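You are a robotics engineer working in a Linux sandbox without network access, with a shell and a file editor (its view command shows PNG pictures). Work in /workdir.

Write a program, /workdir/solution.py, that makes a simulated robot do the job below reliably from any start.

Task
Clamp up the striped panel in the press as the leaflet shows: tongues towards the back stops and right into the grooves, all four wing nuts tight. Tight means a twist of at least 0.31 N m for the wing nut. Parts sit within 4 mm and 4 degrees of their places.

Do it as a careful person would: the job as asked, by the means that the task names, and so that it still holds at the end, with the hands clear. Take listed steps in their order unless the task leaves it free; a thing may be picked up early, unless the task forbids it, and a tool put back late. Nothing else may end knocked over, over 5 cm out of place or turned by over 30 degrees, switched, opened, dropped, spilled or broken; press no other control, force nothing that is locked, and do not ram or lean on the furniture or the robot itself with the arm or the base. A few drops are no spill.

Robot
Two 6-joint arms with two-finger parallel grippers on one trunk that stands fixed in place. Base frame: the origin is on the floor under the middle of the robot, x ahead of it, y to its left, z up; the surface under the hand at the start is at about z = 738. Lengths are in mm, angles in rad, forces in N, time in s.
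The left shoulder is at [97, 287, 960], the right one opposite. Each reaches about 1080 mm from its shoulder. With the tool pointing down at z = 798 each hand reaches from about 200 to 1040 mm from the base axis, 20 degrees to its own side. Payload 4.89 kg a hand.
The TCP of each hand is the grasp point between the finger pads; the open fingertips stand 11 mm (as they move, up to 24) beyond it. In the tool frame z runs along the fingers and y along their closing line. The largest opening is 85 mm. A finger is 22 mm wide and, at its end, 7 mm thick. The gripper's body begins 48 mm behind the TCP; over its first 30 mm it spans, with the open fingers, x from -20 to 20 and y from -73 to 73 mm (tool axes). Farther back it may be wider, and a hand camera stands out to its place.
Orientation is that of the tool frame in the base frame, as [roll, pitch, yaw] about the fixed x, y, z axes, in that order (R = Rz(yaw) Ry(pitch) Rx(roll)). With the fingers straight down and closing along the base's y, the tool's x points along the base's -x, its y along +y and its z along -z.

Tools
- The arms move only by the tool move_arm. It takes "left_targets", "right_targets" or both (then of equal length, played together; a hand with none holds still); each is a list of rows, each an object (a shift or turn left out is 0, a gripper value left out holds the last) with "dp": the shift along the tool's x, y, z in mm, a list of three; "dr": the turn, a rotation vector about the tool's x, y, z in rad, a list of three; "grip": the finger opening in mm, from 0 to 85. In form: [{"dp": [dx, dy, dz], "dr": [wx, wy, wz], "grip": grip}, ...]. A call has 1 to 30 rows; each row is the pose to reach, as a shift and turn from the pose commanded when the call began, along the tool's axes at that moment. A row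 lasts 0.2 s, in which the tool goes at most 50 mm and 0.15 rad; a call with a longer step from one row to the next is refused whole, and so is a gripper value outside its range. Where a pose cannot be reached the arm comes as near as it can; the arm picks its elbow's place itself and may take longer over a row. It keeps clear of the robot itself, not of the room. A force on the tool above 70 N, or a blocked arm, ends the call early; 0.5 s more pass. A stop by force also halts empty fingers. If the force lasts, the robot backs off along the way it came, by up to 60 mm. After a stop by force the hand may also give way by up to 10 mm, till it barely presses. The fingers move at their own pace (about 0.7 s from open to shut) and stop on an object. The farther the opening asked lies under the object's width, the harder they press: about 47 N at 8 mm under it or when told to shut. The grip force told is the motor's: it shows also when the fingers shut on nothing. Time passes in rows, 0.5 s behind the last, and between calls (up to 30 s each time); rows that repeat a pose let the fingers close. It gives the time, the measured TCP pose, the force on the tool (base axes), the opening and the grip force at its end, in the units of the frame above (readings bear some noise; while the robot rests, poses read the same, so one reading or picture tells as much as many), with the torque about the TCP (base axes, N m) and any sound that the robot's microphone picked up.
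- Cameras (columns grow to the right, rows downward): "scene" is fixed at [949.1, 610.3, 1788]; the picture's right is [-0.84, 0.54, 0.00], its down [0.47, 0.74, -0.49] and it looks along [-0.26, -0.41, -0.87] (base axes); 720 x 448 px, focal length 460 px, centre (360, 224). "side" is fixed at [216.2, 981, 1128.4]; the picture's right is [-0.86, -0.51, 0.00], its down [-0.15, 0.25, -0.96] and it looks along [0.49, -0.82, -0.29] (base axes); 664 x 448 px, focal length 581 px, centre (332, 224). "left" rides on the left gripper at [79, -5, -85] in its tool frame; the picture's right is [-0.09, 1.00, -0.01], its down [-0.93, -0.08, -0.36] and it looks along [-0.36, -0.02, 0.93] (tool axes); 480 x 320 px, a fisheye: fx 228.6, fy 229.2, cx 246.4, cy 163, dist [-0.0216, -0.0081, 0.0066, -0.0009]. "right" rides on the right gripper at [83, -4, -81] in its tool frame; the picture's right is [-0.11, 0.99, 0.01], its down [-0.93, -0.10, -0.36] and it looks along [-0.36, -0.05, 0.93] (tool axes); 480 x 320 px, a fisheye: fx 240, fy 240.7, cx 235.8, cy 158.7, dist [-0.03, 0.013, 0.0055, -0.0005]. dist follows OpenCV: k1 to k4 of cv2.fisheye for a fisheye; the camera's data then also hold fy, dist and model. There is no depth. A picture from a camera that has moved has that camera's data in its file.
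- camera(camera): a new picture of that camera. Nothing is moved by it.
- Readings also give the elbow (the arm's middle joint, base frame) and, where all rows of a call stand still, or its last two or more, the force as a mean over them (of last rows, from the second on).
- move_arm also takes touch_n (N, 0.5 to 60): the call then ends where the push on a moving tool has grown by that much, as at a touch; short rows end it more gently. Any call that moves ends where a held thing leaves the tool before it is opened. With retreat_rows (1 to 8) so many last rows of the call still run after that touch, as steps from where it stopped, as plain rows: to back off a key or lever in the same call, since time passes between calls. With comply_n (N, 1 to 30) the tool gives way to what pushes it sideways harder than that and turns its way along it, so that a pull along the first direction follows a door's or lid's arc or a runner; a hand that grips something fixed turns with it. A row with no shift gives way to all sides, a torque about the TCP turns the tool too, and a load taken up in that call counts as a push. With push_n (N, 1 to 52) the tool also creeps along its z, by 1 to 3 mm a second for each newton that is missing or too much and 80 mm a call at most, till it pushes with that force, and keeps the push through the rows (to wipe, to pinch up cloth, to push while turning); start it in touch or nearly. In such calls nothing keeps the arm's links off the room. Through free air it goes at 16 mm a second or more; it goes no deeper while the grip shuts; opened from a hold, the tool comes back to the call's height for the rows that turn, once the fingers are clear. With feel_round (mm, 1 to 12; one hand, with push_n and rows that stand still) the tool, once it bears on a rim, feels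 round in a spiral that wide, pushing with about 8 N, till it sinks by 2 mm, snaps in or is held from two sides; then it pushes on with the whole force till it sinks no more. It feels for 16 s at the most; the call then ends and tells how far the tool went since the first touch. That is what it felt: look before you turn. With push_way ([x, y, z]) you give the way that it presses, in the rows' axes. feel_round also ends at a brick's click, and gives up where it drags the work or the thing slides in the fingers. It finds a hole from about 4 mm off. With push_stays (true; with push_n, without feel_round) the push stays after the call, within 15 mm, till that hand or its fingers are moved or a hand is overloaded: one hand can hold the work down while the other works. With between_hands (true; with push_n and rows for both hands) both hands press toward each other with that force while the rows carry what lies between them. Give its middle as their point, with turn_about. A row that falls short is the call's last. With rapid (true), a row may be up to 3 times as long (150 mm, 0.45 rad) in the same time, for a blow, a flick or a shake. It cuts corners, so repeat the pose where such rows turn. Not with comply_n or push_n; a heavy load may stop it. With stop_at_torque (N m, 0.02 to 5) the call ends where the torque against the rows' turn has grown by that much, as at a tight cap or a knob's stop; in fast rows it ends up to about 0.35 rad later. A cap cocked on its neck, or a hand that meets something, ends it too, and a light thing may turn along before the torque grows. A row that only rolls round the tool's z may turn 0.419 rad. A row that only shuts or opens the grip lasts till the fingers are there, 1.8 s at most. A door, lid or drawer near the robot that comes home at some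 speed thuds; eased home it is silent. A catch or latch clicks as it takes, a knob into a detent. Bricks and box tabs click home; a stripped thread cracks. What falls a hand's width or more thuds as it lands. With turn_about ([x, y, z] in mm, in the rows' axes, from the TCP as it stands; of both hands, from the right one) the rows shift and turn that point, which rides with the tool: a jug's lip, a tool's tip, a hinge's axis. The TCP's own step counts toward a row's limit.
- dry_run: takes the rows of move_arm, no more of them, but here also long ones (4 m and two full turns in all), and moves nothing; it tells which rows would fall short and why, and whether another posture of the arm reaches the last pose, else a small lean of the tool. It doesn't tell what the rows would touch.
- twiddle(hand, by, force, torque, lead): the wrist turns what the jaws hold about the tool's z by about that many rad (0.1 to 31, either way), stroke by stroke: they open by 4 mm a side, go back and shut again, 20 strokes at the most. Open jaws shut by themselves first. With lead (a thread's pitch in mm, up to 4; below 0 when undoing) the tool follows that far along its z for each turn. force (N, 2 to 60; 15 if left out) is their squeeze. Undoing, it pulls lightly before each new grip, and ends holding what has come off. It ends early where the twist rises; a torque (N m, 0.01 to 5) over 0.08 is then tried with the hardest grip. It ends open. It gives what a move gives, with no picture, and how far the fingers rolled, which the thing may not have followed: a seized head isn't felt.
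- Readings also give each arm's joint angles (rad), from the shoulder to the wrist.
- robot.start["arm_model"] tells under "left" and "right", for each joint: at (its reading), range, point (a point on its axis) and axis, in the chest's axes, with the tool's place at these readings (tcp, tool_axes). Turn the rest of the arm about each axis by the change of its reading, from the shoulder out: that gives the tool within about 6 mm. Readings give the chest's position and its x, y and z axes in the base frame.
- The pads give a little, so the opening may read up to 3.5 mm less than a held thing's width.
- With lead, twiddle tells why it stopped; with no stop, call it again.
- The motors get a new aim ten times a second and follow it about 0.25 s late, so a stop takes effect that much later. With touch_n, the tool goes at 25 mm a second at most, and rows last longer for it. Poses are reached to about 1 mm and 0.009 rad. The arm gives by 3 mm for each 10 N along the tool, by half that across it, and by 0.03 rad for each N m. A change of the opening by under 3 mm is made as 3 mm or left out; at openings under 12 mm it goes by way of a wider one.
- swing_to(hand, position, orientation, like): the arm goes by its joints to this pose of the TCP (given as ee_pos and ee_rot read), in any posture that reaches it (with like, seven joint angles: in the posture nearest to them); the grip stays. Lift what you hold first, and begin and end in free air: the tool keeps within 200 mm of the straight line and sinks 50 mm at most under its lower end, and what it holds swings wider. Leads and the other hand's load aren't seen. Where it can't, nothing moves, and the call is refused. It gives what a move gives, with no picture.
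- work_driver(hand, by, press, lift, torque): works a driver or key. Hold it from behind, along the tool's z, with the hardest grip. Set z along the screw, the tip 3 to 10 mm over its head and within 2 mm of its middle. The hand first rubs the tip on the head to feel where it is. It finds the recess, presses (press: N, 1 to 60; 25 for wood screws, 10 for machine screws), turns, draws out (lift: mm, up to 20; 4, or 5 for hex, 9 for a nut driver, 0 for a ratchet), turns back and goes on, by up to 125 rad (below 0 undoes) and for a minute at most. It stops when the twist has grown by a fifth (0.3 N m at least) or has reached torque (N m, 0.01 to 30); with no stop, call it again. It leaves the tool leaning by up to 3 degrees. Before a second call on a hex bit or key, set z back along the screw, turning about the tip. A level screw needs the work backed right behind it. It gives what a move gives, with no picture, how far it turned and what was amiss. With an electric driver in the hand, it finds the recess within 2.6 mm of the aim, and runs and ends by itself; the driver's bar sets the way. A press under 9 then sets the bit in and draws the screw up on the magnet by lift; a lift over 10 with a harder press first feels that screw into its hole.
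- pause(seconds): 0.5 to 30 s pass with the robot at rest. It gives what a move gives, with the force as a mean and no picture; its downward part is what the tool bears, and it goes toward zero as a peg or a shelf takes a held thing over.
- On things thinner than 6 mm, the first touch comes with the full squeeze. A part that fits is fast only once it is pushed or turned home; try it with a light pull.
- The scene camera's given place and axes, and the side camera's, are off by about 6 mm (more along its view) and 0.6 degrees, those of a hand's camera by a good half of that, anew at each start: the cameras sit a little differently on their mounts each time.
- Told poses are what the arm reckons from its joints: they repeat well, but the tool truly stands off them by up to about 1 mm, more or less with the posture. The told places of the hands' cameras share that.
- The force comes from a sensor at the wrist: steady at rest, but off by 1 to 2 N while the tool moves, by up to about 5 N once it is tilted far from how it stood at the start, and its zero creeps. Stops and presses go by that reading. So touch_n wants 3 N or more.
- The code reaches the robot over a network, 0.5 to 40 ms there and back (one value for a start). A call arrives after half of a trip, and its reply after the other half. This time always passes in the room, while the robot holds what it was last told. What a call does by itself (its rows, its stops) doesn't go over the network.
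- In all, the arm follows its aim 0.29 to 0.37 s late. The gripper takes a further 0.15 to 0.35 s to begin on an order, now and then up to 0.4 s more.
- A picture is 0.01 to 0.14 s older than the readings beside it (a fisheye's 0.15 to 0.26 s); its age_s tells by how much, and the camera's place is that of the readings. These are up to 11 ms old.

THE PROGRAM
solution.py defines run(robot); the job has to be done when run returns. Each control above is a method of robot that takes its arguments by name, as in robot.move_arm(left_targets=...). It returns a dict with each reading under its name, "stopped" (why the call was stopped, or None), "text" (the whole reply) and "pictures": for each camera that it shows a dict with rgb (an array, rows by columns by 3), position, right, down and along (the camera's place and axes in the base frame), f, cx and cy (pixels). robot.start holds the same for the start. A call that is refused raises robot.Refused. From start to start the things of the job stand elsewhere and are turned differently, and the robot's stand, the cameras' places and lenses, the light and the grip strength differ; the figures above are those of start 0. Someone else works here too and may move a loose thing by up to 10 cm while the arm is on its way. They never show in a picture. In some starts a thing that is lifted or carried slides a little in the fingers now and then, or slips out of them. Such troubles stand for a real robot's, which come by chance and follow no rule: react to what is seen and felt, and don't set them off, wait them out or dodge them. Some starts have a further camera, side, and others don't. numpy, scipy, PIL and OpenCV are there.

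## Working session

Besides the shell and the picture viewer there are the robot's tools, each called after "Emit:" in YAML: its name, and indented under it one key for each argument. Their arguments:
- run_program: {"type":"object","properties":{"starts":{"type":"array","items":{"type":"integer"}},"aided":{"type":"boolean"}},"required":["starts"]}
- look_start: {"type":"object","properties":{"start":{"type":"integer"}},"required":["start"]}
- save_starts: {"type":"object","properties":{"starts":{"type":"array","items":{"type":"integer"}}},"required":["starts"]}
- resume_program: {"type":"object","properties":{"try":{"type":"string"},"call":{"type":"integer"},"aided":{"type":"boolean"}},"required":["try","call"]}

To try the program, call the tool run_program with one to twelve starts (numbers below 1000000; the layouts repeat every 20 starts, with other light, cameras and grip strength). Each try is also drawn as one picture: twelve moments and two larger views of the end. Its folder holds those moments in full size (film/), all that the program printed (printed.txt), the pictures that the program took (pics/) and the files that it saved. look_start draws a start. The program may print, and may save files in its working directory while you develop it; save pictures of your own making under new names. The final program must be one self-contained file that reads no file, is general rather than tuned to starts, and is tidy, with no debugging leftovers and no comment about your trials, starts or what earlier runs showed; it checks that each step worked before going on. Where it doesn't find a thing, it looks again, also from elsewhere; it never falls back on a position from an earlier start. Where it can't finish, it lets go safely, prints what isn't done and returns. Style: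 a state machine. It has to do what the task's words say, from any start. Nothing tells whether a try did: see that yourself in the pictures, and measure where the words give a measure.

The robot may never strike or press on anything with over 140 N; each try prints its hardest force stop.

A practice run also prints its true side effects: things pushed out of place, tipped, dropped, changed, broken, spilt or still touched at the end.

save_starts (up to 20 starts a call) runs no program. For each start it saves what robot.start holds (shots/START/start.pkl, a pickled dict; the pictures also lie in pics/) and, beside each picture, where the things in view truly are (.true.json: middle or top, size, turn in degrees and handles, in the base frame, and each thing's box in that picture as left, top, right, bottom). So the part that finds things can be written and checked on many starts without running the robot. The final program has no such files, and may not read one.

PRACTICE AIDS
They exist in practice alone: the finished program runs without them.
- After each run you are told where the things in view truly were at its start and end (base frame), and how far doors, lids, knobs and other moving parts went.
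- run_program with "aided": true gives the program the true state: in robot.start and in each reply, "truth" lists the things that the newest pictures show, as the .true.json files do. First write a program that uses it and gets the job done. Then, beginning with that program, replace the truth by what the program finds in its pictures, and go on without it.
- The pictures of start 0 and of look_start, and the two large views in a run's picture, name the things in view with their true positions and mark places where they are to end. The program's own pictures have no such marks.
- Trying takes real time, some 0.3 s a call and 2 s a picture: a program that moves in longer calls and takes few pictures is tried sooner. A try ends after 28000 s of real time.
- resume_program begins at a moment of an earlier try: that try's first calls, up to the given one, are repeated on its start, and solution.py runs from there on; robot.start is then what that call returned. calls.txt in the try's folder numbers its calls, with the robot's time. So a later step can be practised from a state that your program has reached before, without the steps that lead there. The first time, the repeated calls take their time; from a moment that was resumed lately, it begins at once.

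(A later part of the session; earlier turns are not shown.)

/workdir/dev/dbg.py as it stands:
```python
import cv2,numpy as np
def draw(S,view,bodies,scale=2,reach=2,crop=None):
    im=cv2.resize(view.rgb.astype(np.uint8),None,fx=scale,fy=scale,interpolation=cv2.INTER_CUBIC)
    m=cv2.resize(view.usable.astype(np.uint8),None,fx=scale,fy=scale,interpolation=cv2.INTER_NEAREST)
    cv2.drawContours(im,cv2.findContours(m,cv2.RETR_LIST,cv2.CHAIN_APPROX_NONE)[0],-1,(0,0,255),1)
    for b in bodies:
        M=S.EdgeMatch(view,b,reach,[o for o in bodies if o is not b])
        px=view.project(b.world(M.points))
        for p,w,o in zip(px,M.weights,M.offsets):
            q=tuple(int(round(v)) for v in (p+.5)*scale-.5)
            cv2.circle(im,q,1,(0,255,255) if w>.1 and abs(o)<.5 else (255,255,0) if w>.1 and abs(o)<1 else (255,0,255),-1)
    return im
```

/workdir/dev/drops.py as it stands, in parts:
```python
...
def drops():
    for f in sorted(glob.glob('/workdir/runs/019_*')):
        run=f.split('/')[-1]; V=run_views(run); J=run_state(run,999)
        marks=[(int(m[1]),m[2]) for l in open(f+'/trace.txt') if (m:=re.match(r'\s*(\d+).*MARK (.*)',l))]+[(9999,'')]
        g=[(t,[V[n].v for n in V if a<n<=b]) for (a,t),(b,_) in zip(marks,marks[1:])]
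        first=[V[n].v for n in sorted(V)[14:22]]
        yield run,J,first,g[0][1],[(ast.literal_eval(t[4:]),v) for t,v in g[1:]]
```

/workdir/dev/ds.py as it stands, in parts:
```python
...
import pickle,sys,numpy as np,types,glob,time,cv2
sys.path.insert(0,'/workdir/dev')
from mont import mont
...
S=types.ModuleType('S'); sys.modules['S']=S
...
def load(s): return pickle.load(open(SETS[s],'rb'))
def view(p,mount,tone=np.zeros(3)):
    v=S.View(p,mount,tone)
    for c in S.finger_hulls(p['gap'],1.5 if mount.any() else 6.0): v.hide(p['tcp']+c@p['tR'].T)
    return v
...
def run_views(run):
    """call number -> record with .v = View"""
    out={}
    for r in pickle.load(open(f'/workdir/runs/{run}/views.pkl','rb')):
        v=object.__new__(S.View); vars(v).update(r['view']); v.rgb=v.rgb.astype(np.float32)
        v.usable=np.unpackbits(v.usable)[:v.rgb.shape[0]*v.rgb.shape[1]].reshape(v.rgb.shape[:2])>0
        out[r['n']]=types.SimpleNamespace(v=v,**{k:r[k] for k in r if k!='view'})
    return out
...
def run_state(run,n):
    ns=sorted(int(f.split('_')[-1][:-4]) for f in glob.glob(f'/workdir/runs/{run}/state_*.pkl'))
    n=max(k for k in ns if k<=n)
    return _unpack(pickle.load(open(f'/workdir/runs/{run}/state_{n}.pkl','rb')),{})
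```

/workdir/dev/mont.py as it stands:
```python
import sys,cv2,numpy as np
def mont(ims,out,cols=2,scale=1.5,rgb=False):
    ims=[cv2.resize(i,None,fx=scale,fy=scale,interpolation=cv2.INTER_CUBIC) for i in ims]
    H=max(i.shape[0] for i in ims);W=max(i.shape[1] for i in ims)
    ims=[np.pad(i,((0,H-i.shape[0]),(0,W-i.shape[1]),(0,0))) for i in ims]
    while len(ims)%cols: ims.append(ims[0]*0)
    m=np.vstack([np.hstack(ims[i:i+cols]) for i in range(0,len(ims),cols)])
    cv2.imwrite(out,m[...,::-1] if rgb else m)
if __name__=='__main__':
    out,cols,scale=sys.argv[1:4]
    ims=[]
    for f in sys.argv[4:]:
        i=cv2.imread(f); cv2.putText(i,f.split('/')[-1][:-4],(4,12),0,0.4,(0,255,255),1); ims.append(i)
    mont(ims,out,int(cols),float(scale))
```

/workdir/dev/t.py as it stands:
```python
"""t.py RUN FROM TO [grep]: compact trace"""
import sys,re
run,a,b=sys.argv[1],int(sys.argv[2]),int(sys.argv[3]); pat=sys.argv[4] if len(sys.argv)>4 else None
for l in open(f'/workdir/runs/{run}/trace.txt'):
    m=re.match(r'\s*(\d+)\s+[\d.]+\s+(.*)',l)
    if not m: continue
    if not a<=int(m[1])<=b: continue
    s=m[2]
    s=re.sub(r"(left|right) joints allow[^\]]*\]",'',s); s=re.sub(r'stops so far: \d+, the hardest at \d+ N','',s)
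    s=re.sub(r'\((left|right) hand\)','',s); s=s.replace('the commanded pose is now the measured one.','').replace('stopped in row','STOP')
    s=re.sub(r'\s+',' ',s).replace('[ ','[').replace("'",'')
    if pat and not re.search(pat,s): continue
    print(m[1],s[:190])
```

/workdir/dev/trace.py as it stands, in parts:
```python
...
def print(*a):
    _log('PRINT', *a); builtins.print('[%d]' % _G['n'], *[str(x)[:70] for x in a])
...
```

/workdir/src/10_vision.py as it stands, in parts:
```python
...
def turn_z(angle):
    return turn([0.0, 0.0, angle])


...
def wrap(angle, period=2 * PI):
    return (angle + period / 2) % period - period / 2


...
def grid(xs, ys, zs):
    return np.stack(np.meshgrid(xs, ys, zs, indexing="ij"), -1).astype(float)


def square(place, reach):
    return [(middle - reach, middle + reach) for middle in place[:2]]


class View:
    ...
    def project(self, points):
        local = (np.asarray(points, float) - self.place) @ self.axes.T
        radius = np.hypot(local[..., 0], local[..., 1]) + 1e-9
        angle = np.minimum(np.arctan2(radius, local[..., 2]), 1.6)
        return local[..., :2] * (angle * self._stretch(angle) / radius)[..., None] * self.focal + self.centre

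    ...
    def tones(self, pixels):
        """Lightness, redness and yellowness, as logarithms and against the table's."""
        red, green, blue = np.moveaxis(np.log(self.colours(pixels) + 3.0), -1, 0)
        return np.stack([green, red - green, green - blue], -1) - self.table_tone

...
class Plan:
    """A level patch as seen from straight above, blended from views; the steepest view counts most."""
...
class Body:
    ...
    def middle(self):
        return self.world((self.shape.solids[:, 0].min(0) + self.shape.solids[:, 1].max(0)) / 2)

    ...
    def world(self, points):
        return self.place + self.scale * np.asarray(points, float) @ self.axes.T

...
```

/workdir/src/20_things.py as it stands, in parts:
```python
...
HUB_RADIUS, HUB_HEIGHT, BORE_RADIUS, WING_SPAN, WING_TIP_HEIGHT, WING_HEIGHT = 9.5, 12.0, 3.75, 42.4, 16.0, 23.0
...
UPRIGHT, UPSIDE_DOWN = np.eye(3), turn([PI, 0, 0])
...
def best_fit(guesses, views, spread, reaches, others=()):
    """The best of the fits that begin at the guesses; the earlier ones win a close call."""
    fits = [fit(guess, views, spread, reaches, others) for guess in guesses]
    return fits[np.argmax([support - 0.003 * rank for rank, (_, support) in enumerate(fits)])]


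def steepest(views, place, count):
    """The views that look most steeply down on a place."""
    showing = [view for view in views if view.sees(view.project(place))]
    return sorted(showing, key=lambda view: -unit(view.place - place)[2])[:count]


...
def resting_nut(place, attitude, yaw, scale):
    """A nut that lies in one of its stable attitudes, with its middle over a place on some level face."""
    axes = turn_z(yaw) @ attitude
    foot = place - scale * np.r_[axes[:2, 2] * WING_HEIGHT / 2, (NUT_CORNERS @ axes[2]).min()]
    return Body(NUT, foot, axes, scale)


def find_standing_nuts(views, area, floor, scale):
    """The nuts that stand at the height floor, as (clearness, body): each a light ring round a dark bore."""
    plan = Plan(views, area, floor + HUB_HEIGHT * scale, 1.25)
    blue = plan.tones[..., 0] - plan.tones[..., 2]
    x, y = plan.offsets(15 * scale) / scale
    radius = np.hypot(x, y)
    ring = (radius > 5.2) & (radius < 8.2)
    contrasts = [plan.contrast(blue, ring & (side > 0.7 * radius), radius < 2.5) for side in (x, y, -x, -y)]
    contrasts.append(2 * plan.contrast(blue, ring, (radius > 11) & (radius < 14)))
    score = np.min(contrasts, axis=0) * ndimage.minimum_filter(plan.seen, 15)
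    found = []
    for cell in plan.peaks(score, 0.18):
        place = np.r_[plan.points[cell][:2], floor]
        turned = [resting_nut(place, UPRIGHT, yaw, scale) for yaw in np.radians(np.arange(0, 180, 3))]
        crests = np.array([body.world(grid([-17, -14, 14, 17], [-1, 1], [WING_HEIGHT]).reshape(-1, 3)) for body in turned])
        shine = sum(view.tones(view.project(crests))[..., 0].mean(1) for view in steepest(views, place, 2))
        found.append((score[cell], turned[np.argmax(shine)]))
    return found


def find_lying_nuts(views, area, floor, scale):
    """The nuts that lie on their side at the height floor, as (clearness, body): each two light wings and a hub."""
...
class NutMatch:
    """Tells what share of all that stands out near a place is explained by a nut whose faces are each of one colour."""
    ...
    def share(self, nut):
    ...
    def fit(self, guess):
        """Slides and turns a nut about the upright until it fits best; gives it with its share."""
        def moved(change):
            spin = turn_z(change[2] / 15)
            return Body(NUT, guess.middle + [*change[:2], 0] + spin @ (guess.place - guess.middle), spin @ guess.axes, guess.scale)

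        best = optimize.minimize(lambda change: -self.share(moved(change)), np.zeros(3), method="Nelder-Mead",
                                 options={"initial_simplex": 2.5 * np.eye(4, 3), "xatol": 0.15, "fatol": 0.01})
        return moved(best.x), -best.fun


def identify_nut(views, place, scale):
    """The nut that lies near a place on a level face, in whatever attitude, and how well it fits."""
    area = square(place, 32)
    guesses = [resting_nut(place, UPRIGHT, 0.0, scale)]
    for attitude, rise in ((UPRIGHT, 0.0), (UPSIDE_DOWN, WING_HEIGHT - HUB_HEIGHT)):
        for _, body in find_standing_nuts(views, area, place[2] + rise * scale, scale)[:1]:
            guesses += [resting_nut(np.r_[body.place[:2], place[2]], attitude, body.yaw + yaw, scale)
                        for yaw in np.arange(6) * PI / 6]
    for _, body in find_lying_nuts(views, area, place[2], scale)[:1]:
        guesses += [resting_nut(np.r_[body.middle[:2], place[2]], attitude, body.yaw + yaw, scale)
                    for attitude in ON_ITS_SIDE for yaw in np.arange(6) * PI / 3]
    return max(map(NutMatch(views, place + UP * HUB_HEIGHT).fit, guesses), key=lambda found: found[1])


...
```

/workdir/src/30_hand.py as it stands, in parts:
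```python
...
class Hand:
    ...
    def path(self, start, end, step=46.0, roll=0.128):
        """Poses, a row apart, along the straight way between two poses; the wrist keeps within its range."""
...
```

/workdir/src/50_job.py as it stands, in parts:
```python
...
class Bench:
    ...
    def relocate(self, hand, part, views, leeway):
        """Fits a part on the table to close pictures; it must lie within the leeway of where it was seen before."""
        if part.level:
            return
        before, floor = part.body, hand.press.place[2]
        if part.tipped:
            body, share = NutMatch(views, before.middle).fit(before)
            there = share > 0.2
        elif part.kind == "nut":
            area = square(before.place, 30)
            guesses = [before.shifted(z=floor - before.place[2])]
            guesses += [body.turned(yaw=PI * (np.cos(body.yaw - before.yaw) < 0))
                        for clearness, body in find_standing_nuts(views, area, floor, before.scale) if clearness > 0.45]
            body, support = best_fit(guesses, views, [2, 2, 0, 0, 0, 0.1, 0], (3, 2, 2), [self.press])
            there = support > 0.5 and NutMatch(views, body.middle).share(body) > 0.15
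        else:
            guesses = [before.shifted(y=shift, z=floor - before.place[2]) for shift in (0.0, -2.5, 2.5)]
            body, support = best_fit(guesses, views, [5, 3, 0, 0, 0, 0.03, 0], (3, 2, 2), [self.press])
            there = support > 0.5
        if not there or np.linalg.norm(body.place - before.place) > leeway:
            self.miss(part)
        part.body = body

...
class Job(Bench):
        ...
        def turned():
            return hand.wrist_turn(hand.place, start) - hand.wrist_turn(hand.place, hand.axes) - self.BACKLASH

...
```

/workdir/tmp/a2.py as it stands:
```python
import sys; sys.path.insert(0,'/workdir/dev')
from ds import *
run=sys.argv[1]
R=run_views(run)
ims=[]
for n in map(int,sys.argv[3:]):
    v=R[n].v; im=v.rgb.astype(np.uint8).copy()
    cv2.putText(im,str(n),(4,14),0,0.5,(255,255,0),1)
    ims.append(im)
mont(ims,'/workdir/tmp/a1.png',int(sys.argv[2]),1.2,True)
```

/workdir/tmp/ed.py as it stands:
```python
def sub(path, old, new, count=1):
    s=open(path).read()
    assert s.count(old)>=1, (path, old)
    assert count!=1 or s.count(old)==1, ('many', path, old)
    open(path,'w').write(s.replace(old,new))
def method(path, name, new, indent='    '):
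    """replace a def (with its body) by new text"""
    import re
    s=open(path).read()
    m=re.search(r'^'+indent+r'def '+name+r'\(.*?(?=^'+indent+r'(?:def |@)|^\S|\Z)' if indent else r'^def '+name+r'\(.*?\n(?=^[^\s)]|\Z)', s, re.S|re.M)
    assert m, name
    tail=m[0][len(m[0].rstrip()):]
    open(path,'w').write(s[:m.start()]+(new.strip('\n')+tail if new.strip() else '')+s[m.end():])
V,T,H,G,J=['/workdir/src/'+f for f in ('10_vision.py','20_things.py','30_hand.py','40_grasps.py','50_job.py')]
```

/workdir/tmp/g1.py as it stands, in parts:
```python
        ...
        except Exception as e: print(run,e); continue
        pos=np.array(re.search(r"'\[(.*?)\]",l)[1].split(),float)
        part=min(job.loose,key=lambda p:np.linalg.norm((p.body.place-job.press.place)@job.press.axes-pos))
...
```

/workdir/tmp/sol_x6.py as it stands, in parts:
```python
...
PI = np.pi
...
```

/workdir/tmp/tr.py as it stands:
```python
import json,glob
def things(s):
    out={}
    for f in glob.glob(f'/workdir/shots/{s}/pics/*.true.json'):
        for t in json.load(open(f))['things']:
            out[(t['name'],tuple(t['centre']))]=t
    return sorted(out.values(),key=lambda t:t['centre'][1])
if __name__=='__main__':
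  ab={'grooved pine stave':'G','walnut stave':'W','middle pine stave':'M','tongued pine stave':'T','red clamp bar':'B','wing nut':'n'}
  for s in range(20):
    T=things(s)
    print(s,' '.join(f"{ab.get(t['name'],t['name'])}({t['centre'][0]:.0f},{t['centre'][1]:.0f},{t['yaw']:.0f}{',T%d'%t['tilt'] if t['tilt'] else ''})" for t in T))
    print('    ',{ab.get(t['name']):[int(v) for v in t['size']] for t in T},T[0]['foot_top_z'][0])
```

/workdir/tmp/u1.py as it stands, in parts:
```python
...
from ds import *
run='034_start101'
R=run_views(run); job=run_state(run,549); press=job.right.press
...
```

```bash
cd /workdir/tmp; cat > e.py <<'E'
from ed import *
sub(T,'''def find_standing_nuts(views, area, floor, scale):
    """The nuts that stand at the height floor, as (clearness, body): each a light ring round a dark bore."""
    plan = Plan(views, area, floor + HUB_HEIGHT * scale, 1.25)
''','''def find_standing_nuts(views, area, floor, scale, attitude=UPRIGHT):
    """The nuts that stand at the height floor, as (clearness, body): each a light ring round a dark bore."""
    top, crest = (HUB_HEIGHT, [(14, 1, 23), (17, 1, 23)]) if attitude is UPRIGHT else (WING_HEIGHT, [(14, 1, 6), (18, 1, 11.5)])
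    crests = (grid([-1, 1], [-1, 1], [1]) * crest).reshape(-1, 3)
    plan = Plan(views, area, floor + top * scale, 1.25)
''')
sub(T,'''        turned = [resting_nut(place, UPRIGHT, yaw, scale) for yaw in np.radians(np.arange(0, 180, 3))]
        crests = np.array([body.world(grid([-17, -14, 14, 17], [-1, 1], [WING_HEIGHT]).reshape(-1, 3)) for body in turned])
        shine = sum(view.tones(view.project(crests))[..., 0].mean(1) for view in steepest(views, place, 2))
''','''        turned = [resting_nut(place, attitude, yaw, scale) for yaw in np.radians(np.arange(0, 180, 3))]
        points = np.array([body.world(crests) for body in turned])
        shine = sum(view.tones(view.project(points))[..., 0].mean(1) for view in steepest(views, place, 3))
''')
sub(T,'''    for attitude, rise in ((UPRIGHT, 0.0), (UPSIDE_DOWN, WING_HEIGHT - HUB_HEIGHT)):
        for _, body in find_standing_nuts(views, area, place[2] + rise * scale, scale)[:1]:
            guesses += [resting_nut(np.r_[body.place[:2], place[2]], attitude, body.yaw + yaw, scale)
                        for yaw in np.arange(6) * PI / 6]
''','''    guesses += [body for _, body in find_standing_nuts(views, area, place[2], scale, UPSIDE_DOWN)[:1]]
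    for _, body in find_standing_nuts(views, area, place[2], scale)[:1]:
        guesses += [body.turned(yaw=yaw) for yaw in np.arange(6) * PI / 6]
''')
sub(T,'''        """Slides and turns a nut about the upright until it fits best; gives it with its share."""
        def moved(change):
            spin = turn_z(change[2] / 15)
''','''        """Slides and turns a nut until it fits best; gives it with its share.

        A nut that stands on its wings is not turned, for their shadows show more than they do.
        """
        def moved(change):
            spin = turn_z(change[2] / 15 if guess.tilt < 3 else 0.0)
''')
sub(J,"            there = share > 0.2\n","            there = share > 0.08\n")
E
python3 e.py; ls ../runs | grep 019; grep -h "MARK" ../runs/019_start70/trace.txt | head -5; cat n7.py | head -40
```

```text
019_start70
019_start71
019_start72
019_start73
019_start75
  99  172.0 MARK survey
 117  199.7 MARK nut {'name': 'wing nut', 'centre': [424.0, -119.0, 749.0], 'size': [44.0, 20.0, 23.0], 'yaw': 52.0, 'tilt': 123, 'foot_top_z': [734.0, 763.0]}
 125  217.7 MARK nut {'name': 'wing nut', 'centre': [564.0, 150.0, 752.0], 'size': [44.0, 20.0, 23.0], 'yaw': -99.0, 'tilt': 0, 'foot_top_z': [741.0, 764.0]}
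 134  240.2 MARK nut {'name': 'wing nut', 'centre': [673.0, -44.0, 758.0], 'size': [44.0, 20.0, 23.0], 'yaw': 179.0, 'tilt': 0, 'foot_top_z': [747.0, 770.0]}
 143  263.3 MARK nut {'name': 'wing nut', 'centre': [585.0, -285.0, 752.0], 'size': [44.0, 20.0, 23.0], 'yaw': -135.0, 'tilt': 180, 'foot_top_z': [741.0, 764.0]}
import sys; sys.path.insert(0,'dev'); sys.path.insert(0,'tmp')
from ds import *
from tr import things
P={}
for (s,h),(pl,yaw,sc,m,tz) in C.items(): P[s%20]=(pl,yaw)
for f in sorted(glob.glob('runs/01[79]_*')):
    run=f.split('/')[-1]; J=run_state(run,999); P[int(run.split('start')[1])%20]=(J.press.place,J.press.yaw)
for s in sorted(P):
    pl,yaw=P[s]; print(s,pl[:2].round(),round(np.degrees(yaw)),[tuple(((np.array(t['centre'])-pl)@S.turn_z(yaw))[:2].astype(int).tolist()) for t in things(s) if t['name']=='wing nut'])
```

```bash
cd /workdir/tmp; cat > u2.py <<'E'
import sys,re; sys.path.insert(0,'/workdir/dev')
from ds import *
for d in sorted(glob.glob('/workdir/runs/019_*')):
    run=d.split('/')[-1]; R=run_views(run); job=run_state(run,999)
    for l in open(d+'/trace.txt'):
        if 'MARK nut' not in l: continue
        n=int(l.split()[0]); t=eval(l[l.index('{'):])
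        ks=[k for k in sorted(R) if k>n][:4]
        h=getattr(job,R[ks[0]].hand)
        if t['foot_top_z'][0]>h.press.place[2]+4: continue
        V=[R[k].v for k in ks]
        b,sh=S.identify_nut(V,np.r_[t['centre'][:2],h.press.place[2]]+[2,-2,0],h.press.scale)
        print(run,t['tilt'],t['yaw'],'->',round(np.degrees(b.tilt)),round(np.degrees(S.wrap(b.yaw-np.radians(t['yaw']),np.pi))),b.middle[:2]-t['centre'][:2],round(sh,2))
run='034_start101'
R=run_views(run); job=run_state(run,549); press=job.right.press
for ns,p in (((552,554,556),[120.8,-248.0]),((595,597,599),[120.8,-248.0]),((674,676,678),[116.4,-250.0])):
    place=job.press.place+job.press.axes@[*p,0]; place[2]=press.place[2]
    b,sh=S.identify_nut([R[k].v for k in ns],place,press.scale); print(np.degrees([b.tilt,b.yaw]),sh)
    b,sh=S.identify_nut([R[k].v for k in ns],place+[-50,-40,0],press.scale); print('empty',sh)
E
python3 u2.py; cd ..; for r in 103 104 107; do python3 dev/t.py 034_start$r 280 700 'PRINT|survey|identify' ; done
```

```text
019_start70 123 52.0 -> 123 0 [ 0.59 -1.36] 0.72
019_start70 0 -99.0 -> 0 0 [-0.84  0.02] 0.78
019_start70 180 -135.0 -> 180 0 [-0.68  0.09] 0.47
019_start71 0 -89.0 -> 0 0 [0.82 0.62] 0.67
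019_start71 90 29.0 -> 90 -2 [ 1.19 -0.63] 0.78
019_start71 0 60.0 -> 0 1 [ 0.12 -0.7 ] 0.58
019_start72 0 -44.0 -> 0 -2 [-0.05  0.4 ] 0.5
019_start72 0 -34.0 -> 0 0 [0.03 0.25] 0.59
019_start72 90 -14.0 -> 90 -86 [ 0.54 -5.01] 0.47
019_start73 123 105.0 -> 123 1 [ 1.8  -0.37] 0.66
019_start73 90 -87.0 -> 90 -1 [1.9  0.22] 0.75
019_start73 123 19.0 -> 0 21 [-2.68  5.62] 0.4
019_start73 90 -66.0 -> 90 1 [-1.2  -0.18] 0.72
019_start75 0 -17.0 -> 0 0 [-0.3   0.13] 0.68
019_start75 0 -63.0 -> 0 0 [ 0.33 -0.66] 0.66
019_start75 0 -167.0 -> 0 -1 [ 0.58 -0.19] 0.63
[180.  75.] 0.6170499184667962
empty 0.10603683544298494
[180.  78.] 0.6286157702457316
empty 0.0808790400914139
[180.  36.] 0.6303461798833386
empty 0.036282900160882335
281 identify_nut [-163.56 -417.41 0.65] 130.3 tilt 0 share 0.57
287 identify_nut [11.4 -388.65 0.65] 82.8 tilt 0 share 0.56
293 identify_nut [131.28 -338.78 0.65] 138.1 tilt 0 share 0.55
299 identify_nut [162.52 -212.78 0.65] -88.6 tilt 0 share 0.58
499 PRINT Trouble: the nut is not where it was seen.
523 survey nut [47.87 -323.03 0. ] 134.9
529 identify_nut [48.43 -323.74 0.65] 132.0 tilt 0 share 0.56
293 identify_nut [-181.04 -450.39 0.42] 2.0 tilt 0 share 0.49
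300 identify_nut [107.23 -342.3 0.42] -100.8 tilt 0 share 0.64
306 identify_nut [193.48 -301.94 0.42] 166.7 tilt 0 share 0.62
312 identify_nut [-183.78 -198.06 0.42] -173.1 tilt 0 share 0.60
385 PRINT Trouble: the nut is not where it was seen.
410 survey nut [-106.54 -467.21 0. ] -168.4; nut [107.23 -342.3 0.42] -100.8; nut [191.73 -300.88 0. ] 177.1
416 identify_nut [-105.7 -468.63 0.42] 166.5 tilt 0 share 0.51
424 identify_nut [193.6 -301.76 0.42] 165.1 tilt 0 share 0.64
319 identify_nut [-61.28 -490.28 9.96] 23.3 tilt 90 share 0.34
325 PRINT Trouble: the nut is not where it was seen.
379 survey nut [176.59 -376.97 0. ] -132.7; nut [-142.84 -370.89 0. ] -144.3; nut [-58.64 -361.22 0. ] -127.2; nut [-57.92 -493.17 0. ] 24.7
385 identify_nut [-58.43 -495.34 0.07] 173.6 tilt 0 share 0.33
391 identify_nut [-141.07 -370.74 0.07] -143.8 tilt 0 share 0.37
397 identify_nut [-56.41 -361.03 0.07] -130.1 tilt 0 share 0.38
404 identify_nut [191.13 -379.27 15.27] -91.0 tilt 123 share 0.34
406 PRINT Trouble: the nut is not where it was seen.
458 survey nut [-142.67 -370.14 0. ] -124.1; nut [176.29 -377.42 0. ] -130.7; nut [-58.48 -360.45 0. ] -115.9; nut [-61.28 -494.56 0. ] 21.9
464 identify_nut [-58.57 -495.26 0.07] 159.8 tilt 0 share 0.40
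470 identify_nut [-141.13 -370.72 0.07] -154.9 tilt 0 share 0.37
476 identify_nut [-56.33 -360.87 0.07] -143.0 tilt 0 share 0.37
482 identify_nut [178.19 -378.11 0.07] -158.2 tilt 0 share 0.35
```

```bash
cd /workdir/tmp; python3 a2.py 034_start107 3 315 317 319 400 402 404; cd ..; python3 dev/t.py 034_start107 40 60 survey;  python3 dev/t.py 034_start107 482 800 'best_fit|STATE start'
```

```text
482 STATE start_nut
484 best_fit [-140.58 -369.4 0.07] -129.2 sup 1.00 moved [-0.93 -1. 0. ]
487 best_fit [-140.24 -368.92 0.07] -128.9 sup 0.85 moved [-0.56 -0.08 0. ]
490 best_fit [-140.17 -368.34 0.07] -128.9 sup 0.83 moved [-0.45 -0.34 0. ]
494 best_fit [119.49 83.15 107.57] 25.3 sup 0.87 moved [0.69 -0.56 0. ]
545 STATE start_nut
547 best_fit [-56.15 -359.27 0.07] -119.9 sup 0.97 moved [-0.96 -1.2 0. ]
550 best_fit [-56.51 -358.95 0.07] -120.5 sup 0.94 moved [-0.06 -0.45 0. ]
553 best_fit [-56.02 -358.58 0.07] -120.3 sup 0.90 moved [-0.56 0.18 0. ]
557 best_fit [-116.59 83.52 107.37] 32.4 sup 0.87 moved [0.5 0.02 0. ]
565 best_fit [-118.13 82.96 107.37] 32.2 sup 0.82 moved [-0.13 -0.31 0. ]
615 STATE start_nut
618 best_fit [-59.44 -495.25 0.07] -156.7 sup 1.00 moved [0.76 0.35 0. ]
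621 best_fit [-59.18 -495.81 0.07] -156.7 sup 0.89 moved [-0.07 0.58 0. ]
624 best_fit [-59.67 -495.86 0.07] -157.6 sup 0.78 moved [0.46 -0.1 0. ]
629 best_fit [118.84 -84.18 106.37] -165.5 sup 0.77 moved [-0.35 0.16 -0. ]
679 STATE start_nut
681 best_fit [178.45 -376.74 0.07] -131.3 sup 0.94 moved [-0.62 -1.17 0. ]
684 best_fit [178.6 -376.26 0.07] -131.5 sup 0.85 moved [-0.42 -0.24 0. ]
687 best_fit [178.76 -376.02 0.07] -131.7 sup 0.80 moved [-0.27 -0.05 0. ]
691 best_fit [-117.6 -83.58 107.87] 17.8 sup 0.85 moved [0.12 -0.15 0. ]
745 best_fit [72.61 0.45 37.81] -85.1 sup 1.00 moved [-0. -0.68 0. ]
745 best_fit [39.24 0.44 37.81] -85.1 sup 0.95 moved [-0. -0.51 0. ]
745 best_fit [5.85 0.42 37.81] -85.1 sup 0.95 moved [-0. -0.37 0. ]
745 best_fit [-27.67 0.41 37.81] -85.1 sup 0.93 moved [0. -0.34 0. ]
745 best_fit [-61.12 0.4 37.81] -85.1 sup 0.97 moved [0. -0.24 0. ]Traceback (most recent call last):
  File "/workdir/tmp/a2.py", line 7, in <module>
    v=R[n].v; im=v.rgb.astype(np.uint8).copy()
      ~^^^
KeyError: 400
```

View /workdir/tmp/a1.png

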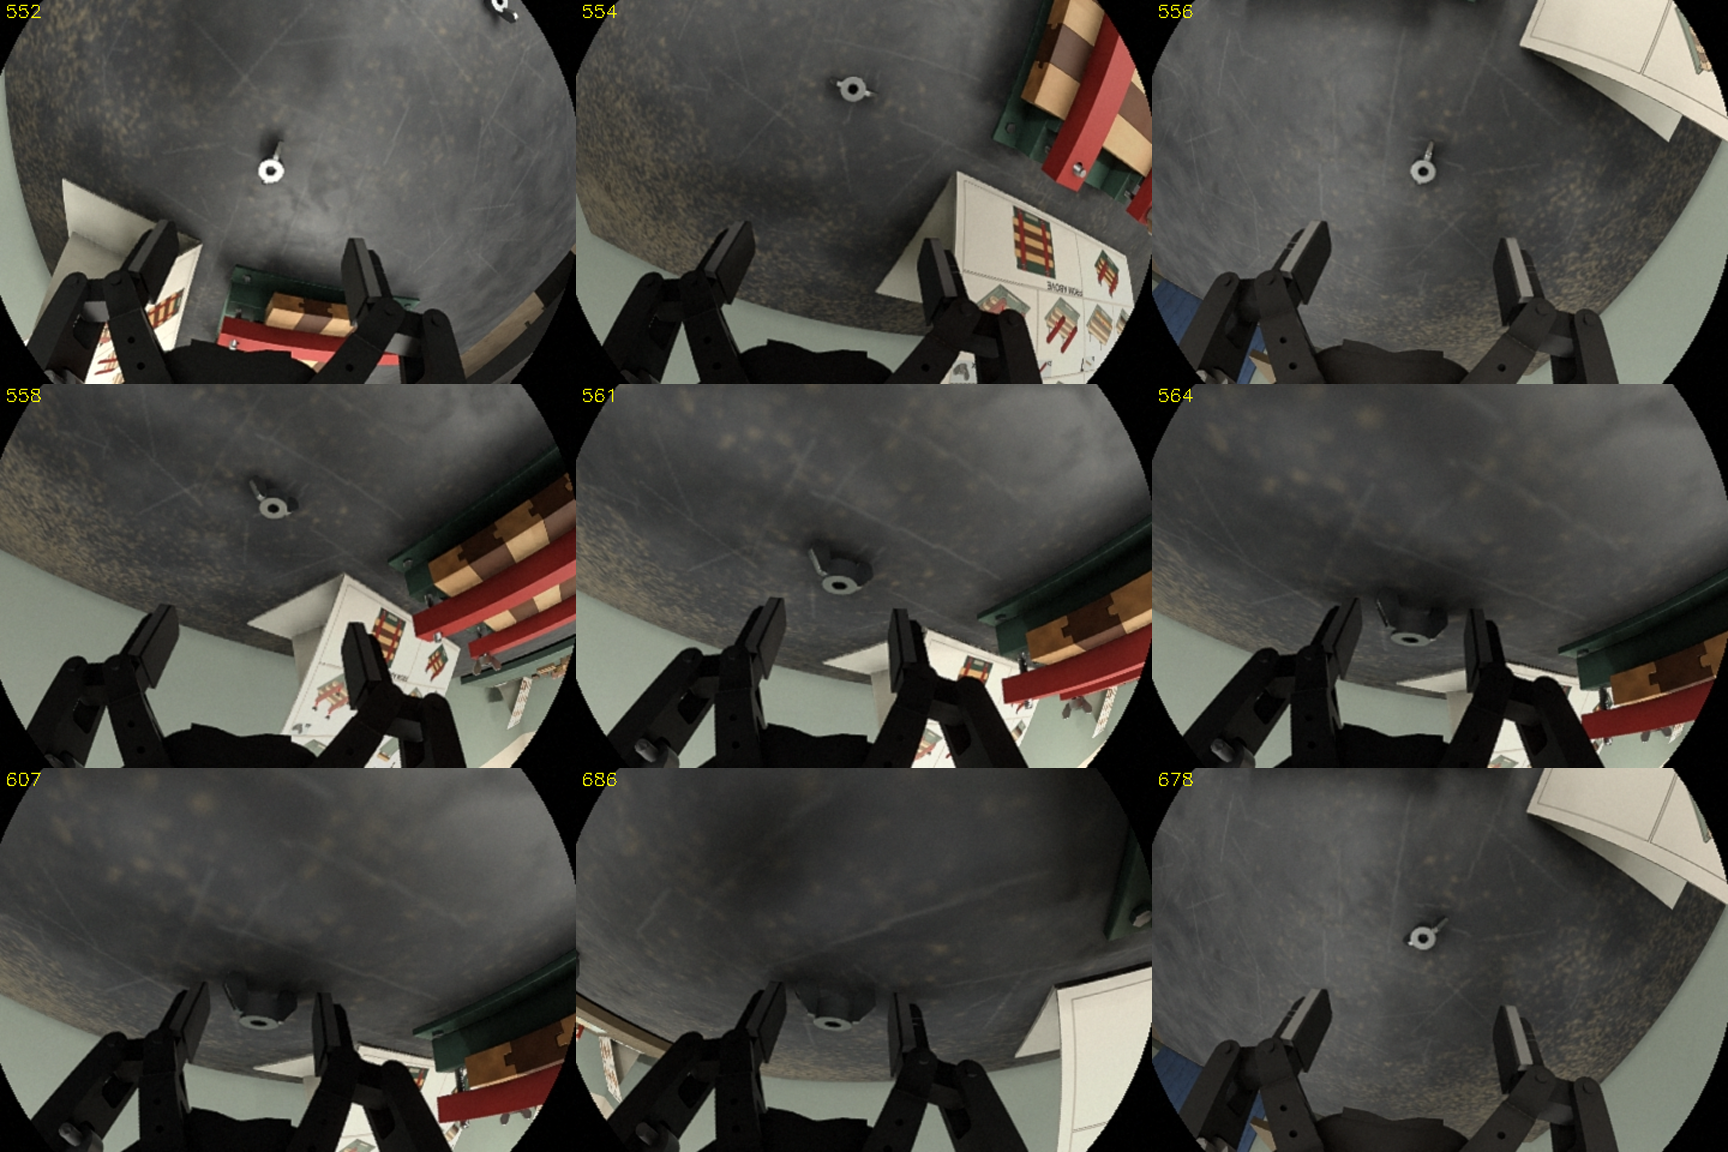

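```bash
cd /workdir/tmp; cat > u3.py <<'E'
import sys,re; sys.path.insert(0,'/workdir/dev')
from ds import *
out=[]
for d in sorted(glob.glob('/workdir/runs/03[0-9]_start*')):
    run=d.split('/')[-1]
    L=[l for l in open(d+'/trace.txt') if ' identify_nut ' in l]
    if not L: continue
    R=run_views(run)
    for l in L:
        n=int(l.split()[0]); job=run_state(run,n)
        pos=np.array(re.search(r"\[(.*?)\]",l)[1].split(),float)
        part=min(job.loose,key=lambda p:np.linalg.norm((p.body.place-job.press.place)@job.press.axes-pos))
        ks=[k for k in sorted(R) if k<=n][-3:]; h=getattr(job,R[ks[0]].hand)
        place=part.body.middle
        if np.linalg.norm((place-job.press.place)@job.press.axes-pos)>40: place=job.press.place+job.press.axes@pos
        out.append(dict(run=run,n=n,views=[{**vars(R[k].v),'rgb':R[k].v.rgb.astype(np.uint8)} for k in ks],place=np.r_[place[:2],h.press.place[2]],scale=h.press.scale,old=l.split('] ')[1].strip()))
for d in sorted(glob.glob('/workdir/runs/019_*')):
    run=d.split('/')[-1]; R=run_views(run); job=run_state(run,999)
    for l in open(d+'/trace.txt'):
        if 'MARK nut' not in l: continue
        n=int(l.split()[0]); t=eval(l[l.index('{'):])
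        ks=[k for k in sorted(R) if k>n][:4]
        h=getattr(job,R[ks[0]].hand)
        if t['foot_top_z'][0]>h.press.place[2]+4: continue
        out.append(dict(run=run,n=n,views=[{**vars(R[k].v),'rgb':R[k].v.rgb.astype(np.uint8)} for k in ks],place=np.r_[t['centre'][:2],h.press.place[2]]+[2,-2,0],scale=h.press.scale,old='%s tilt %s TRUE'%(t['yaw'],t['tilt'])))
pickle.dump(out,open('nuts.pkl','wb')); print(len(out))
E
python3 u3.py; cat > u4.py <<'E'
import sys,re; sys.path.insert(0,'/workdir/dev')
from ds import *
D=pickle.load(open('/workdir/tmp/nuts.pkl','rb'))
def mk(d):
    v=object.__new__(S.View); vars(v).update(d); v.rgb=v.rgb.astype(np.float32); return v
if __name__=='__main__':
    ims=[]
    for o in D:
        if (o['run'],o['n']) in (('034_start107',319),('034_start107',404),('034_start107',470)) or o['old'] in ('-14.0 tilt 90 TRUE','19.0 tilt 123 TRUE'):
            for v in S.steepest([mk(x) for x in o['views']],o['place'],3):
                ims.append(cv2.resize(cv2.getRectSubPix(v.rgb.astype(np.uint8),(90,90),tuple(map(float,v.project(o['place']+[0,0,10])))),(180,180),interpolation=cv2.INTER_CUBIC)[...,::-1])
    mont(ims,'/workdir/tmp/a1.png',6,1)
E
python3 u4.py
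```

```text
Traceback (most recent call last):
  File "/workdir/tmp/u3.py", line 12, in <module>
    part=min(job.loose,key=lambda p:np.linalg.norm((p.body.place-job.press.place)@job.press.axes-pos))
ValueError: min() iterable argument is empty
Traceback (most recent call last):
  File "/workdir/tmp/u4.py", line 3, in <module>
    D=pickle.load(open('/workdir/tmp/nuts.pkl','rb'))
                  ~~~~^^^^^^^^^^^^^^^^^^^^^^^^^^^^^^
FileNotFoundError: [Errno 2] No such file or directory: '/workdir/tmp/nuts.pkl'
```

View /workdir/tmp/a1.png

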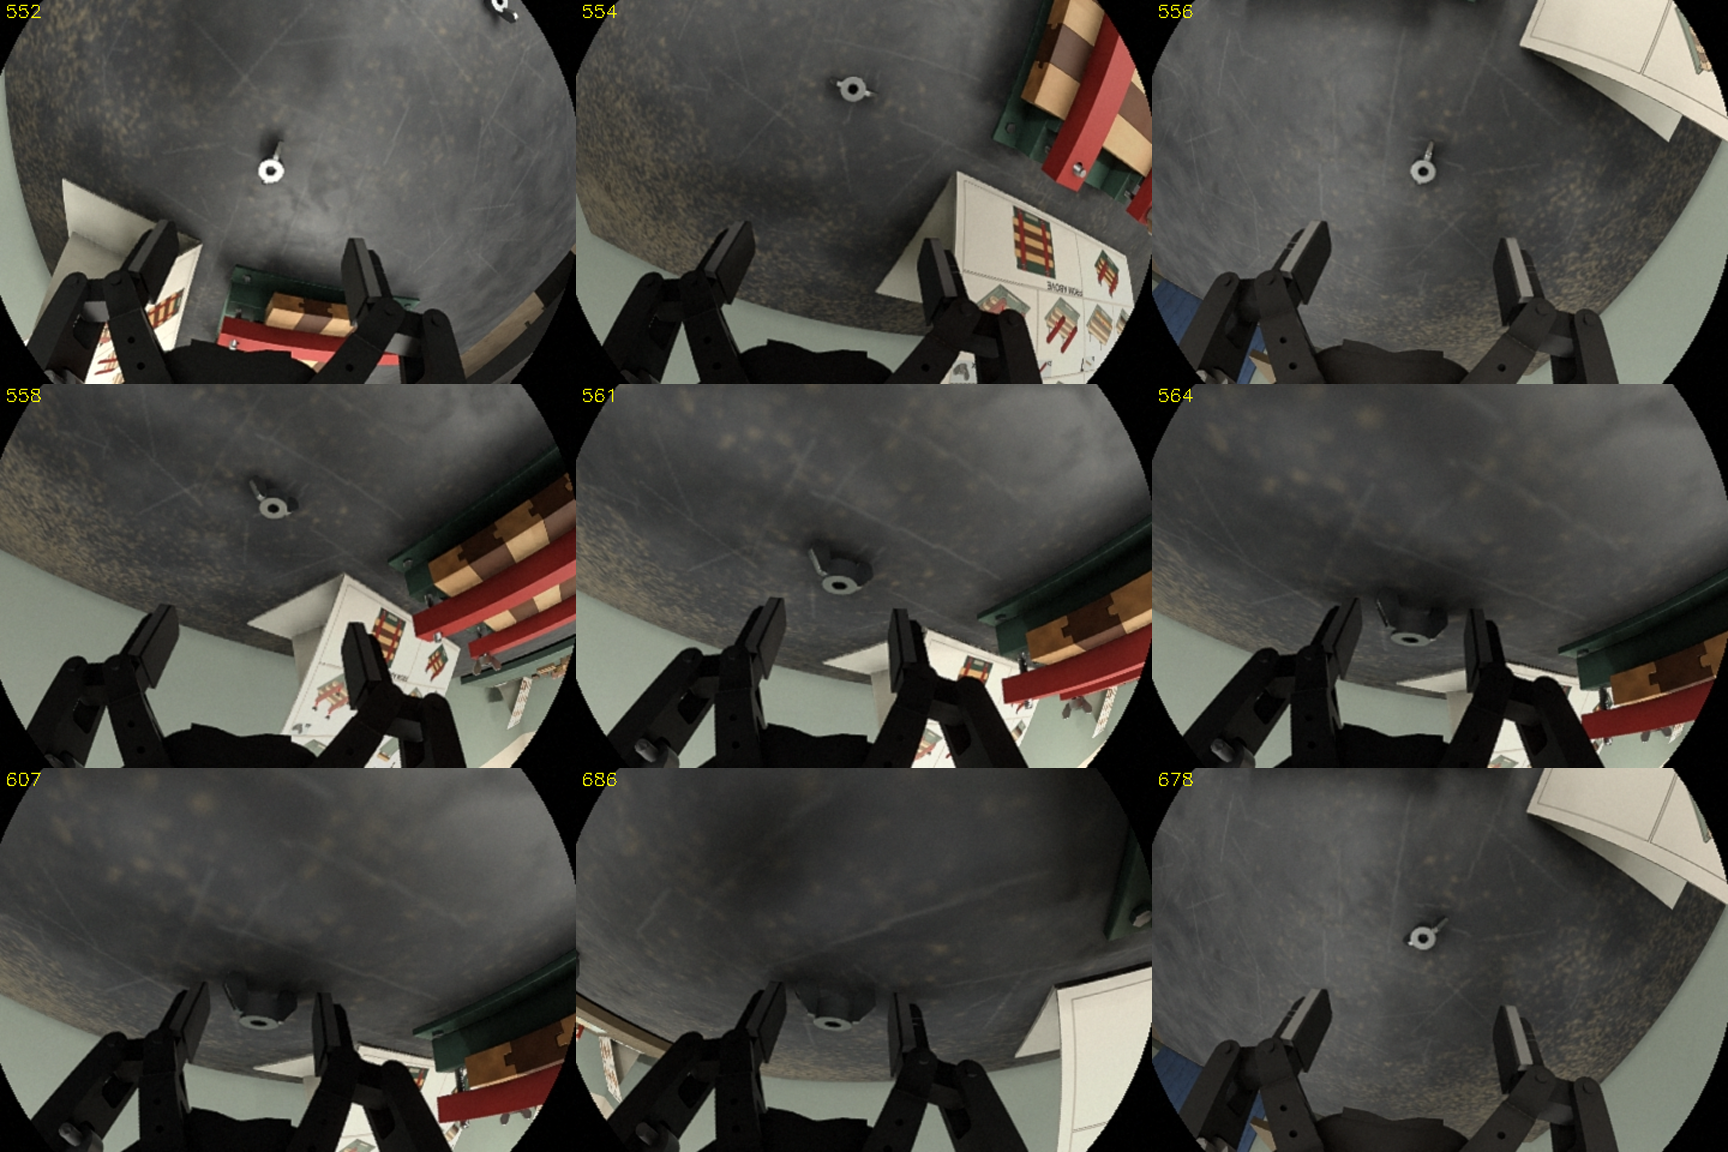

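```bash
cd /workdir/tmp; rm a1.png; sed -i "s/03\[0-9\]_start/03[014-9]_start/" u3.py; python3 u3.py && python3 u4.py; ls a1.png
```

```text
151
a1.png
```

View /workdir/tmp/a1.png

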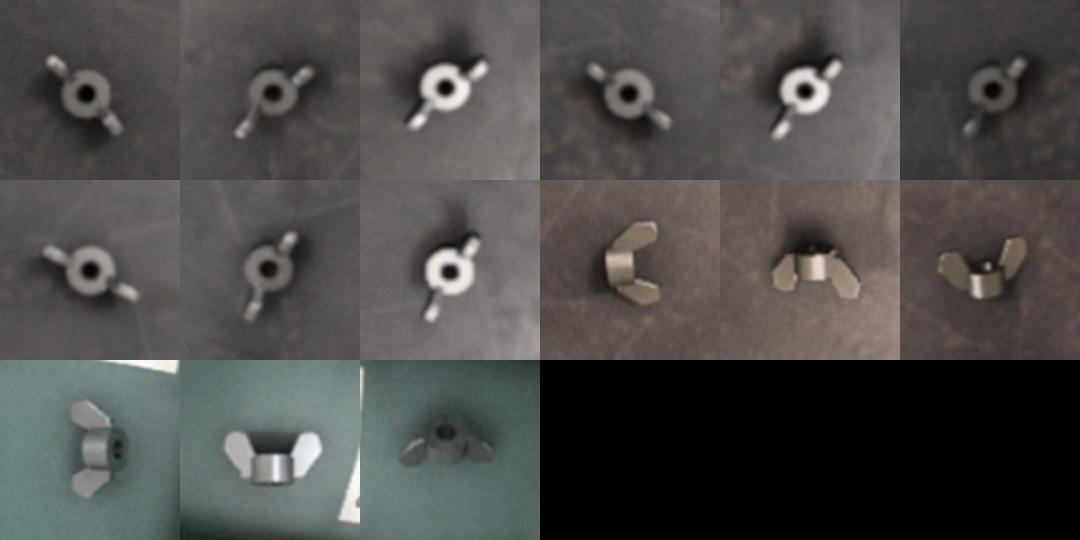

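```bash
cd /workdir/tmp; cat > u5.py <<'E'
from u4 import *
up=[]
for o in D:
    V=[mk(x) for x in o['views']]; pl=o['place']; sc=o['scale']; area=S.square(pl,32)
    a=S.find_standing_nuts(V,area,pl[2],sc)[:1]; b=S.find_standing_nuts(V,area,pl[2],sc,S.UPSIDE_DOWN)[:1]
    ly=S.find_lying_nuts(V,area,pl[2],sc)[:1]
    sup=S.fit(a[0][1],V,[2,2,0,0,0,.1,0],(3,2,2))[1] if a else 0
    r=[a[0][0] if a else 0,b[0][0] if b else 0,sup,ly[0][0] if ly else 0]
    if 'tilt 0' in o['old'] and sup>.8: up.append(r)
    else: print(o['run'],o['n'],o['old'],np.array(r))
print(len(up)); print(np.percentile(up,[0,5,50,95,100],axis=0))
E
python3 u5.py
```

```text
030_start82 301 3.4 tilt 0 share 0.49 [2.09 0.75 0.65 0.  ]
030_start82 313 156.8 tilt 0 share 0.59 [1.9  0.69 0.77 0.  ]
030_start82 319 161.9 tilt 0 share 0.59 [1.79 0.72 0.76 0.  ]
030_start93 435 3.3 tilt 0 share 0.43 [1.67 0.88 0.72 0.  ]
030_start93 441 17.7 tilt 0 share 0.42 [1.59 0.8  0.68 0.  ]
030_start93 447 19.3 tilt 0 share 0.46 [1.59 0.59 0.72 0.  ]
030_start93 453 81.9 tilt 0 share 0.46 [1.49 0.61 0.79 0.  ]
030_start95 359 170.4 tilt 0 share 0.43 [1.83 1.   0.73 0.  ]
030_start95 514 171.7 tilt 0 share 0.44 [1.81 0.98 0.73 0.  ]
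031_start82 300 3.4 tilt 0 share 0.50 [2.01 0.68 0.72 0.  ]
031_start82 312 156.7 tilt 0 share 0.57 [1.93 0.7  0.69 0.  ]
031_start82 318 160.8 tilt 0 share 0.60 [1.89 0.72 0.7  0.  ]
031_start83 273 130.8 tilt 0 share 0.59 [1.9  0.99 0.78 0.  ]
031_start83 285 136.4 tilt 0 share 0.56 [2.07 0.77 0.75 0.  ]
031_start83 338 135.5 tilt 0 share 0.56 [2.07 0.78 0.73 0.  ]
031_start83 507 137.6 tilt 90 share 0.72 [0. 0. 0. 1.]
031_start83 545 136.5 tilt 0 share 0.58 [2.07 0.7  0.77 0.  ]
031_start84 312 95.1 tilt 180 share 0.14 [0 0 0 0]
031_start85 418 156.8 tilt 180 share 0.37 [2.02 0.9  0.88 0.  ]
031_start85 440 174.3 tilt 123 share 0.54 [0.   0.   0.   1.04]
031_start85 460 163.1 tilt 0 share 0.57 [1.82 0.77 0.75 0.  ]
031_start89 281 177.2 tilt 0 share 0.55 [1.81 0.85 0.79 0.  ]
034_start100 297 169.3 tilt 0 share 0.52 [2.02 0.8  0.8  0.  ]
034_start101 556 109.3 tilt 180 share 0.59 [1.02 1.74 0.48 0.  ]
034_start101 599 107.1 tilt 180 share 0.61 [1.01 1.76 0.55 0.  ]
034_start101 678 -144.0 tilt 180 share 0.55 [0.64 1.8  0.53 0.  ]
034_start101 723 -126.8 tilt 90 share 0.73 [0.   0.   0.   1.24]
034_start103 293 138.1 tilt 0 share 0.55 [2.01 0.58 0.78 0.  ]
034_start103 529 132.0 tilt 0 share 0.56 [1.92 0.62 0.78 0.  ]
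034_start104 293 2.0 tilt 0 share 0.49 [2.   1.38 0.8  0.  ]
034_start104 300 -100.8 tilt 0 share 0.64 [1.91 0.96 0.78 0.  ]
034_start104 306 166.7 tilt 0 share 0.62 [2.05 1.59 0.78 0.23]
034_start104 312 -173.1 tilt 0 share 0.60 [1.74 0.96 0.76 0.22]
034_start105 278 170.5 tilt 0 share 0.47 [1.65 0.78 0.66 0.  ]
034_start105 284 160.7 tilt 0 share 0.47 [1.76 0.92 0.76 0.  ]
034_start105 290 -142.3 tilt 0 share 0.44 [1.62 0.79 0.74 0.  ]
034_start105 296 179.5 tilt 0 share 0.42 [1.48 0.74 0.71 0.  ]
034_start107 319 23.3 tilt 90 share 0.34 [1.6  0.84 0.66 0.2 ]
034_start107 385 173.6 tilt 0 share 0.33 [1.58 0.83 0.68 0.  ]
034_start107 391 -143.8 tilt 0 share 0.37 [1.49 0.73 0.79 0.19]
034_start107 397 -130.1 tilt 0 share 0.38 [1.43 0.82 0.73 0.  ]
034_start107 404 -91.0 tilt 123 share 0.34 [1.71 0.94 0.69 0.19]
034_start107 464 159.8 tilt 0 share 0.40 [1.61 0.85 0.76 0.21]
034_start107 476 -143.0 tilt 0 share 0.37 [1.41 0.75 0.72 0.21]
034_start107 482 -158.2 tilt 0 share 0.35 [1.69 0.86 0.69 0.  ]
034_start109 288 176.8 tilt 0 share 0.54 [1.85 0.89 0.76 0.  ]
034_start109 294 178.3 tilt 0 share 0.43 [2.07 0.75 0.78 0.  ]
019_start70 117 52.0 tilt 123 TRUE [0.   0.   0.   1.85]
019_start70 143 -135.0 tilt 180 TRUE [0.83 1.62 0.35 0.  ]
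019_start71 126 29.0 tilt 90 TRUE [0.  0.  0.  1.1]
019_start71 135 60.0 tilt 0 TRUE [1.57 0.68 0.79 0.  ]
019_start72 136 -14.0 tilt 90 TRUE [0.   0.   0.   0.24]
019_start73 117 105.0 tilt 123 TRUE [0.   0.   0.   1.14]
019_start73 125 -87.0 tilt 90 TRUE [0.  0.  0.  1.4]
019_start73 133 19.0 tilt 123 TRUE [0 0 0 0]
019_start73 141 -66.0 tilt 90 TRUE [0.   0.   0.   0.95]
019_start75 119 -63.0 tilt 0 TRUE [1.87 0.57 0.75 0.  ]
019_start75 135 -167.0 tilt 0 TRUE [1.85 0.8  0.73 0.  ]
93
[[1.24 0.48 0.8  0.  ]
 [1.29 0.51 0.81 0.  ]
 [1.83 0.78 0.88 0.  ]
 [2.19 1.02 0.96 0.23]
 [2.34 1.48 0.99 0.34]]
```

```bash
cd /workdir/tmp; cat > u5.py <<'E'
from u4 import *
E=[]
for o in D:
    V=[mk(x) for x in o['views']]; pl=o['place']; sc=o['scale']; area=S.square(pl,32)
    a=S.find_standing_nuts(V,area,pl[2],sc)[:1]
    if not a or a[0][0]<1.1: continue
    b=a[0][1]
    f,sup=S.best_fit([b.turned(yaw=y) for y in np.arange(12)*np.pi/12],V,[2,2,0,0,0,.1,0],(3,2,2))
    e=np.degrees(S.wrap(f.yaw-b.yaw,np.pi)); eo=np.degrees(S.wrap(f.yaw-np.radians(float(o['old'].split()[0])),np.pi))
    E.append((abs(e),abs(eo),S.NutMatch(V,pl+[0,0,12]).share(b),np.linalg.norm(f.place-b.place)))
    if abs(e)>6: print(o['run'],o['n'],o['old'],e,sup)
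print(np.percentile(E,[0,5,50,95,100],axis=0))
E
python3 u5.py
```

```text
[[ 0.    0.    0.02  0.12]
 [ 0.09  0.07  0.39  0.26]
 [ 0.72  0.55  0.56  0.68]
 [ 1.56 26.33  0.65  0.97]
 [ 2.01 60.14  0.76  1.78]]
```

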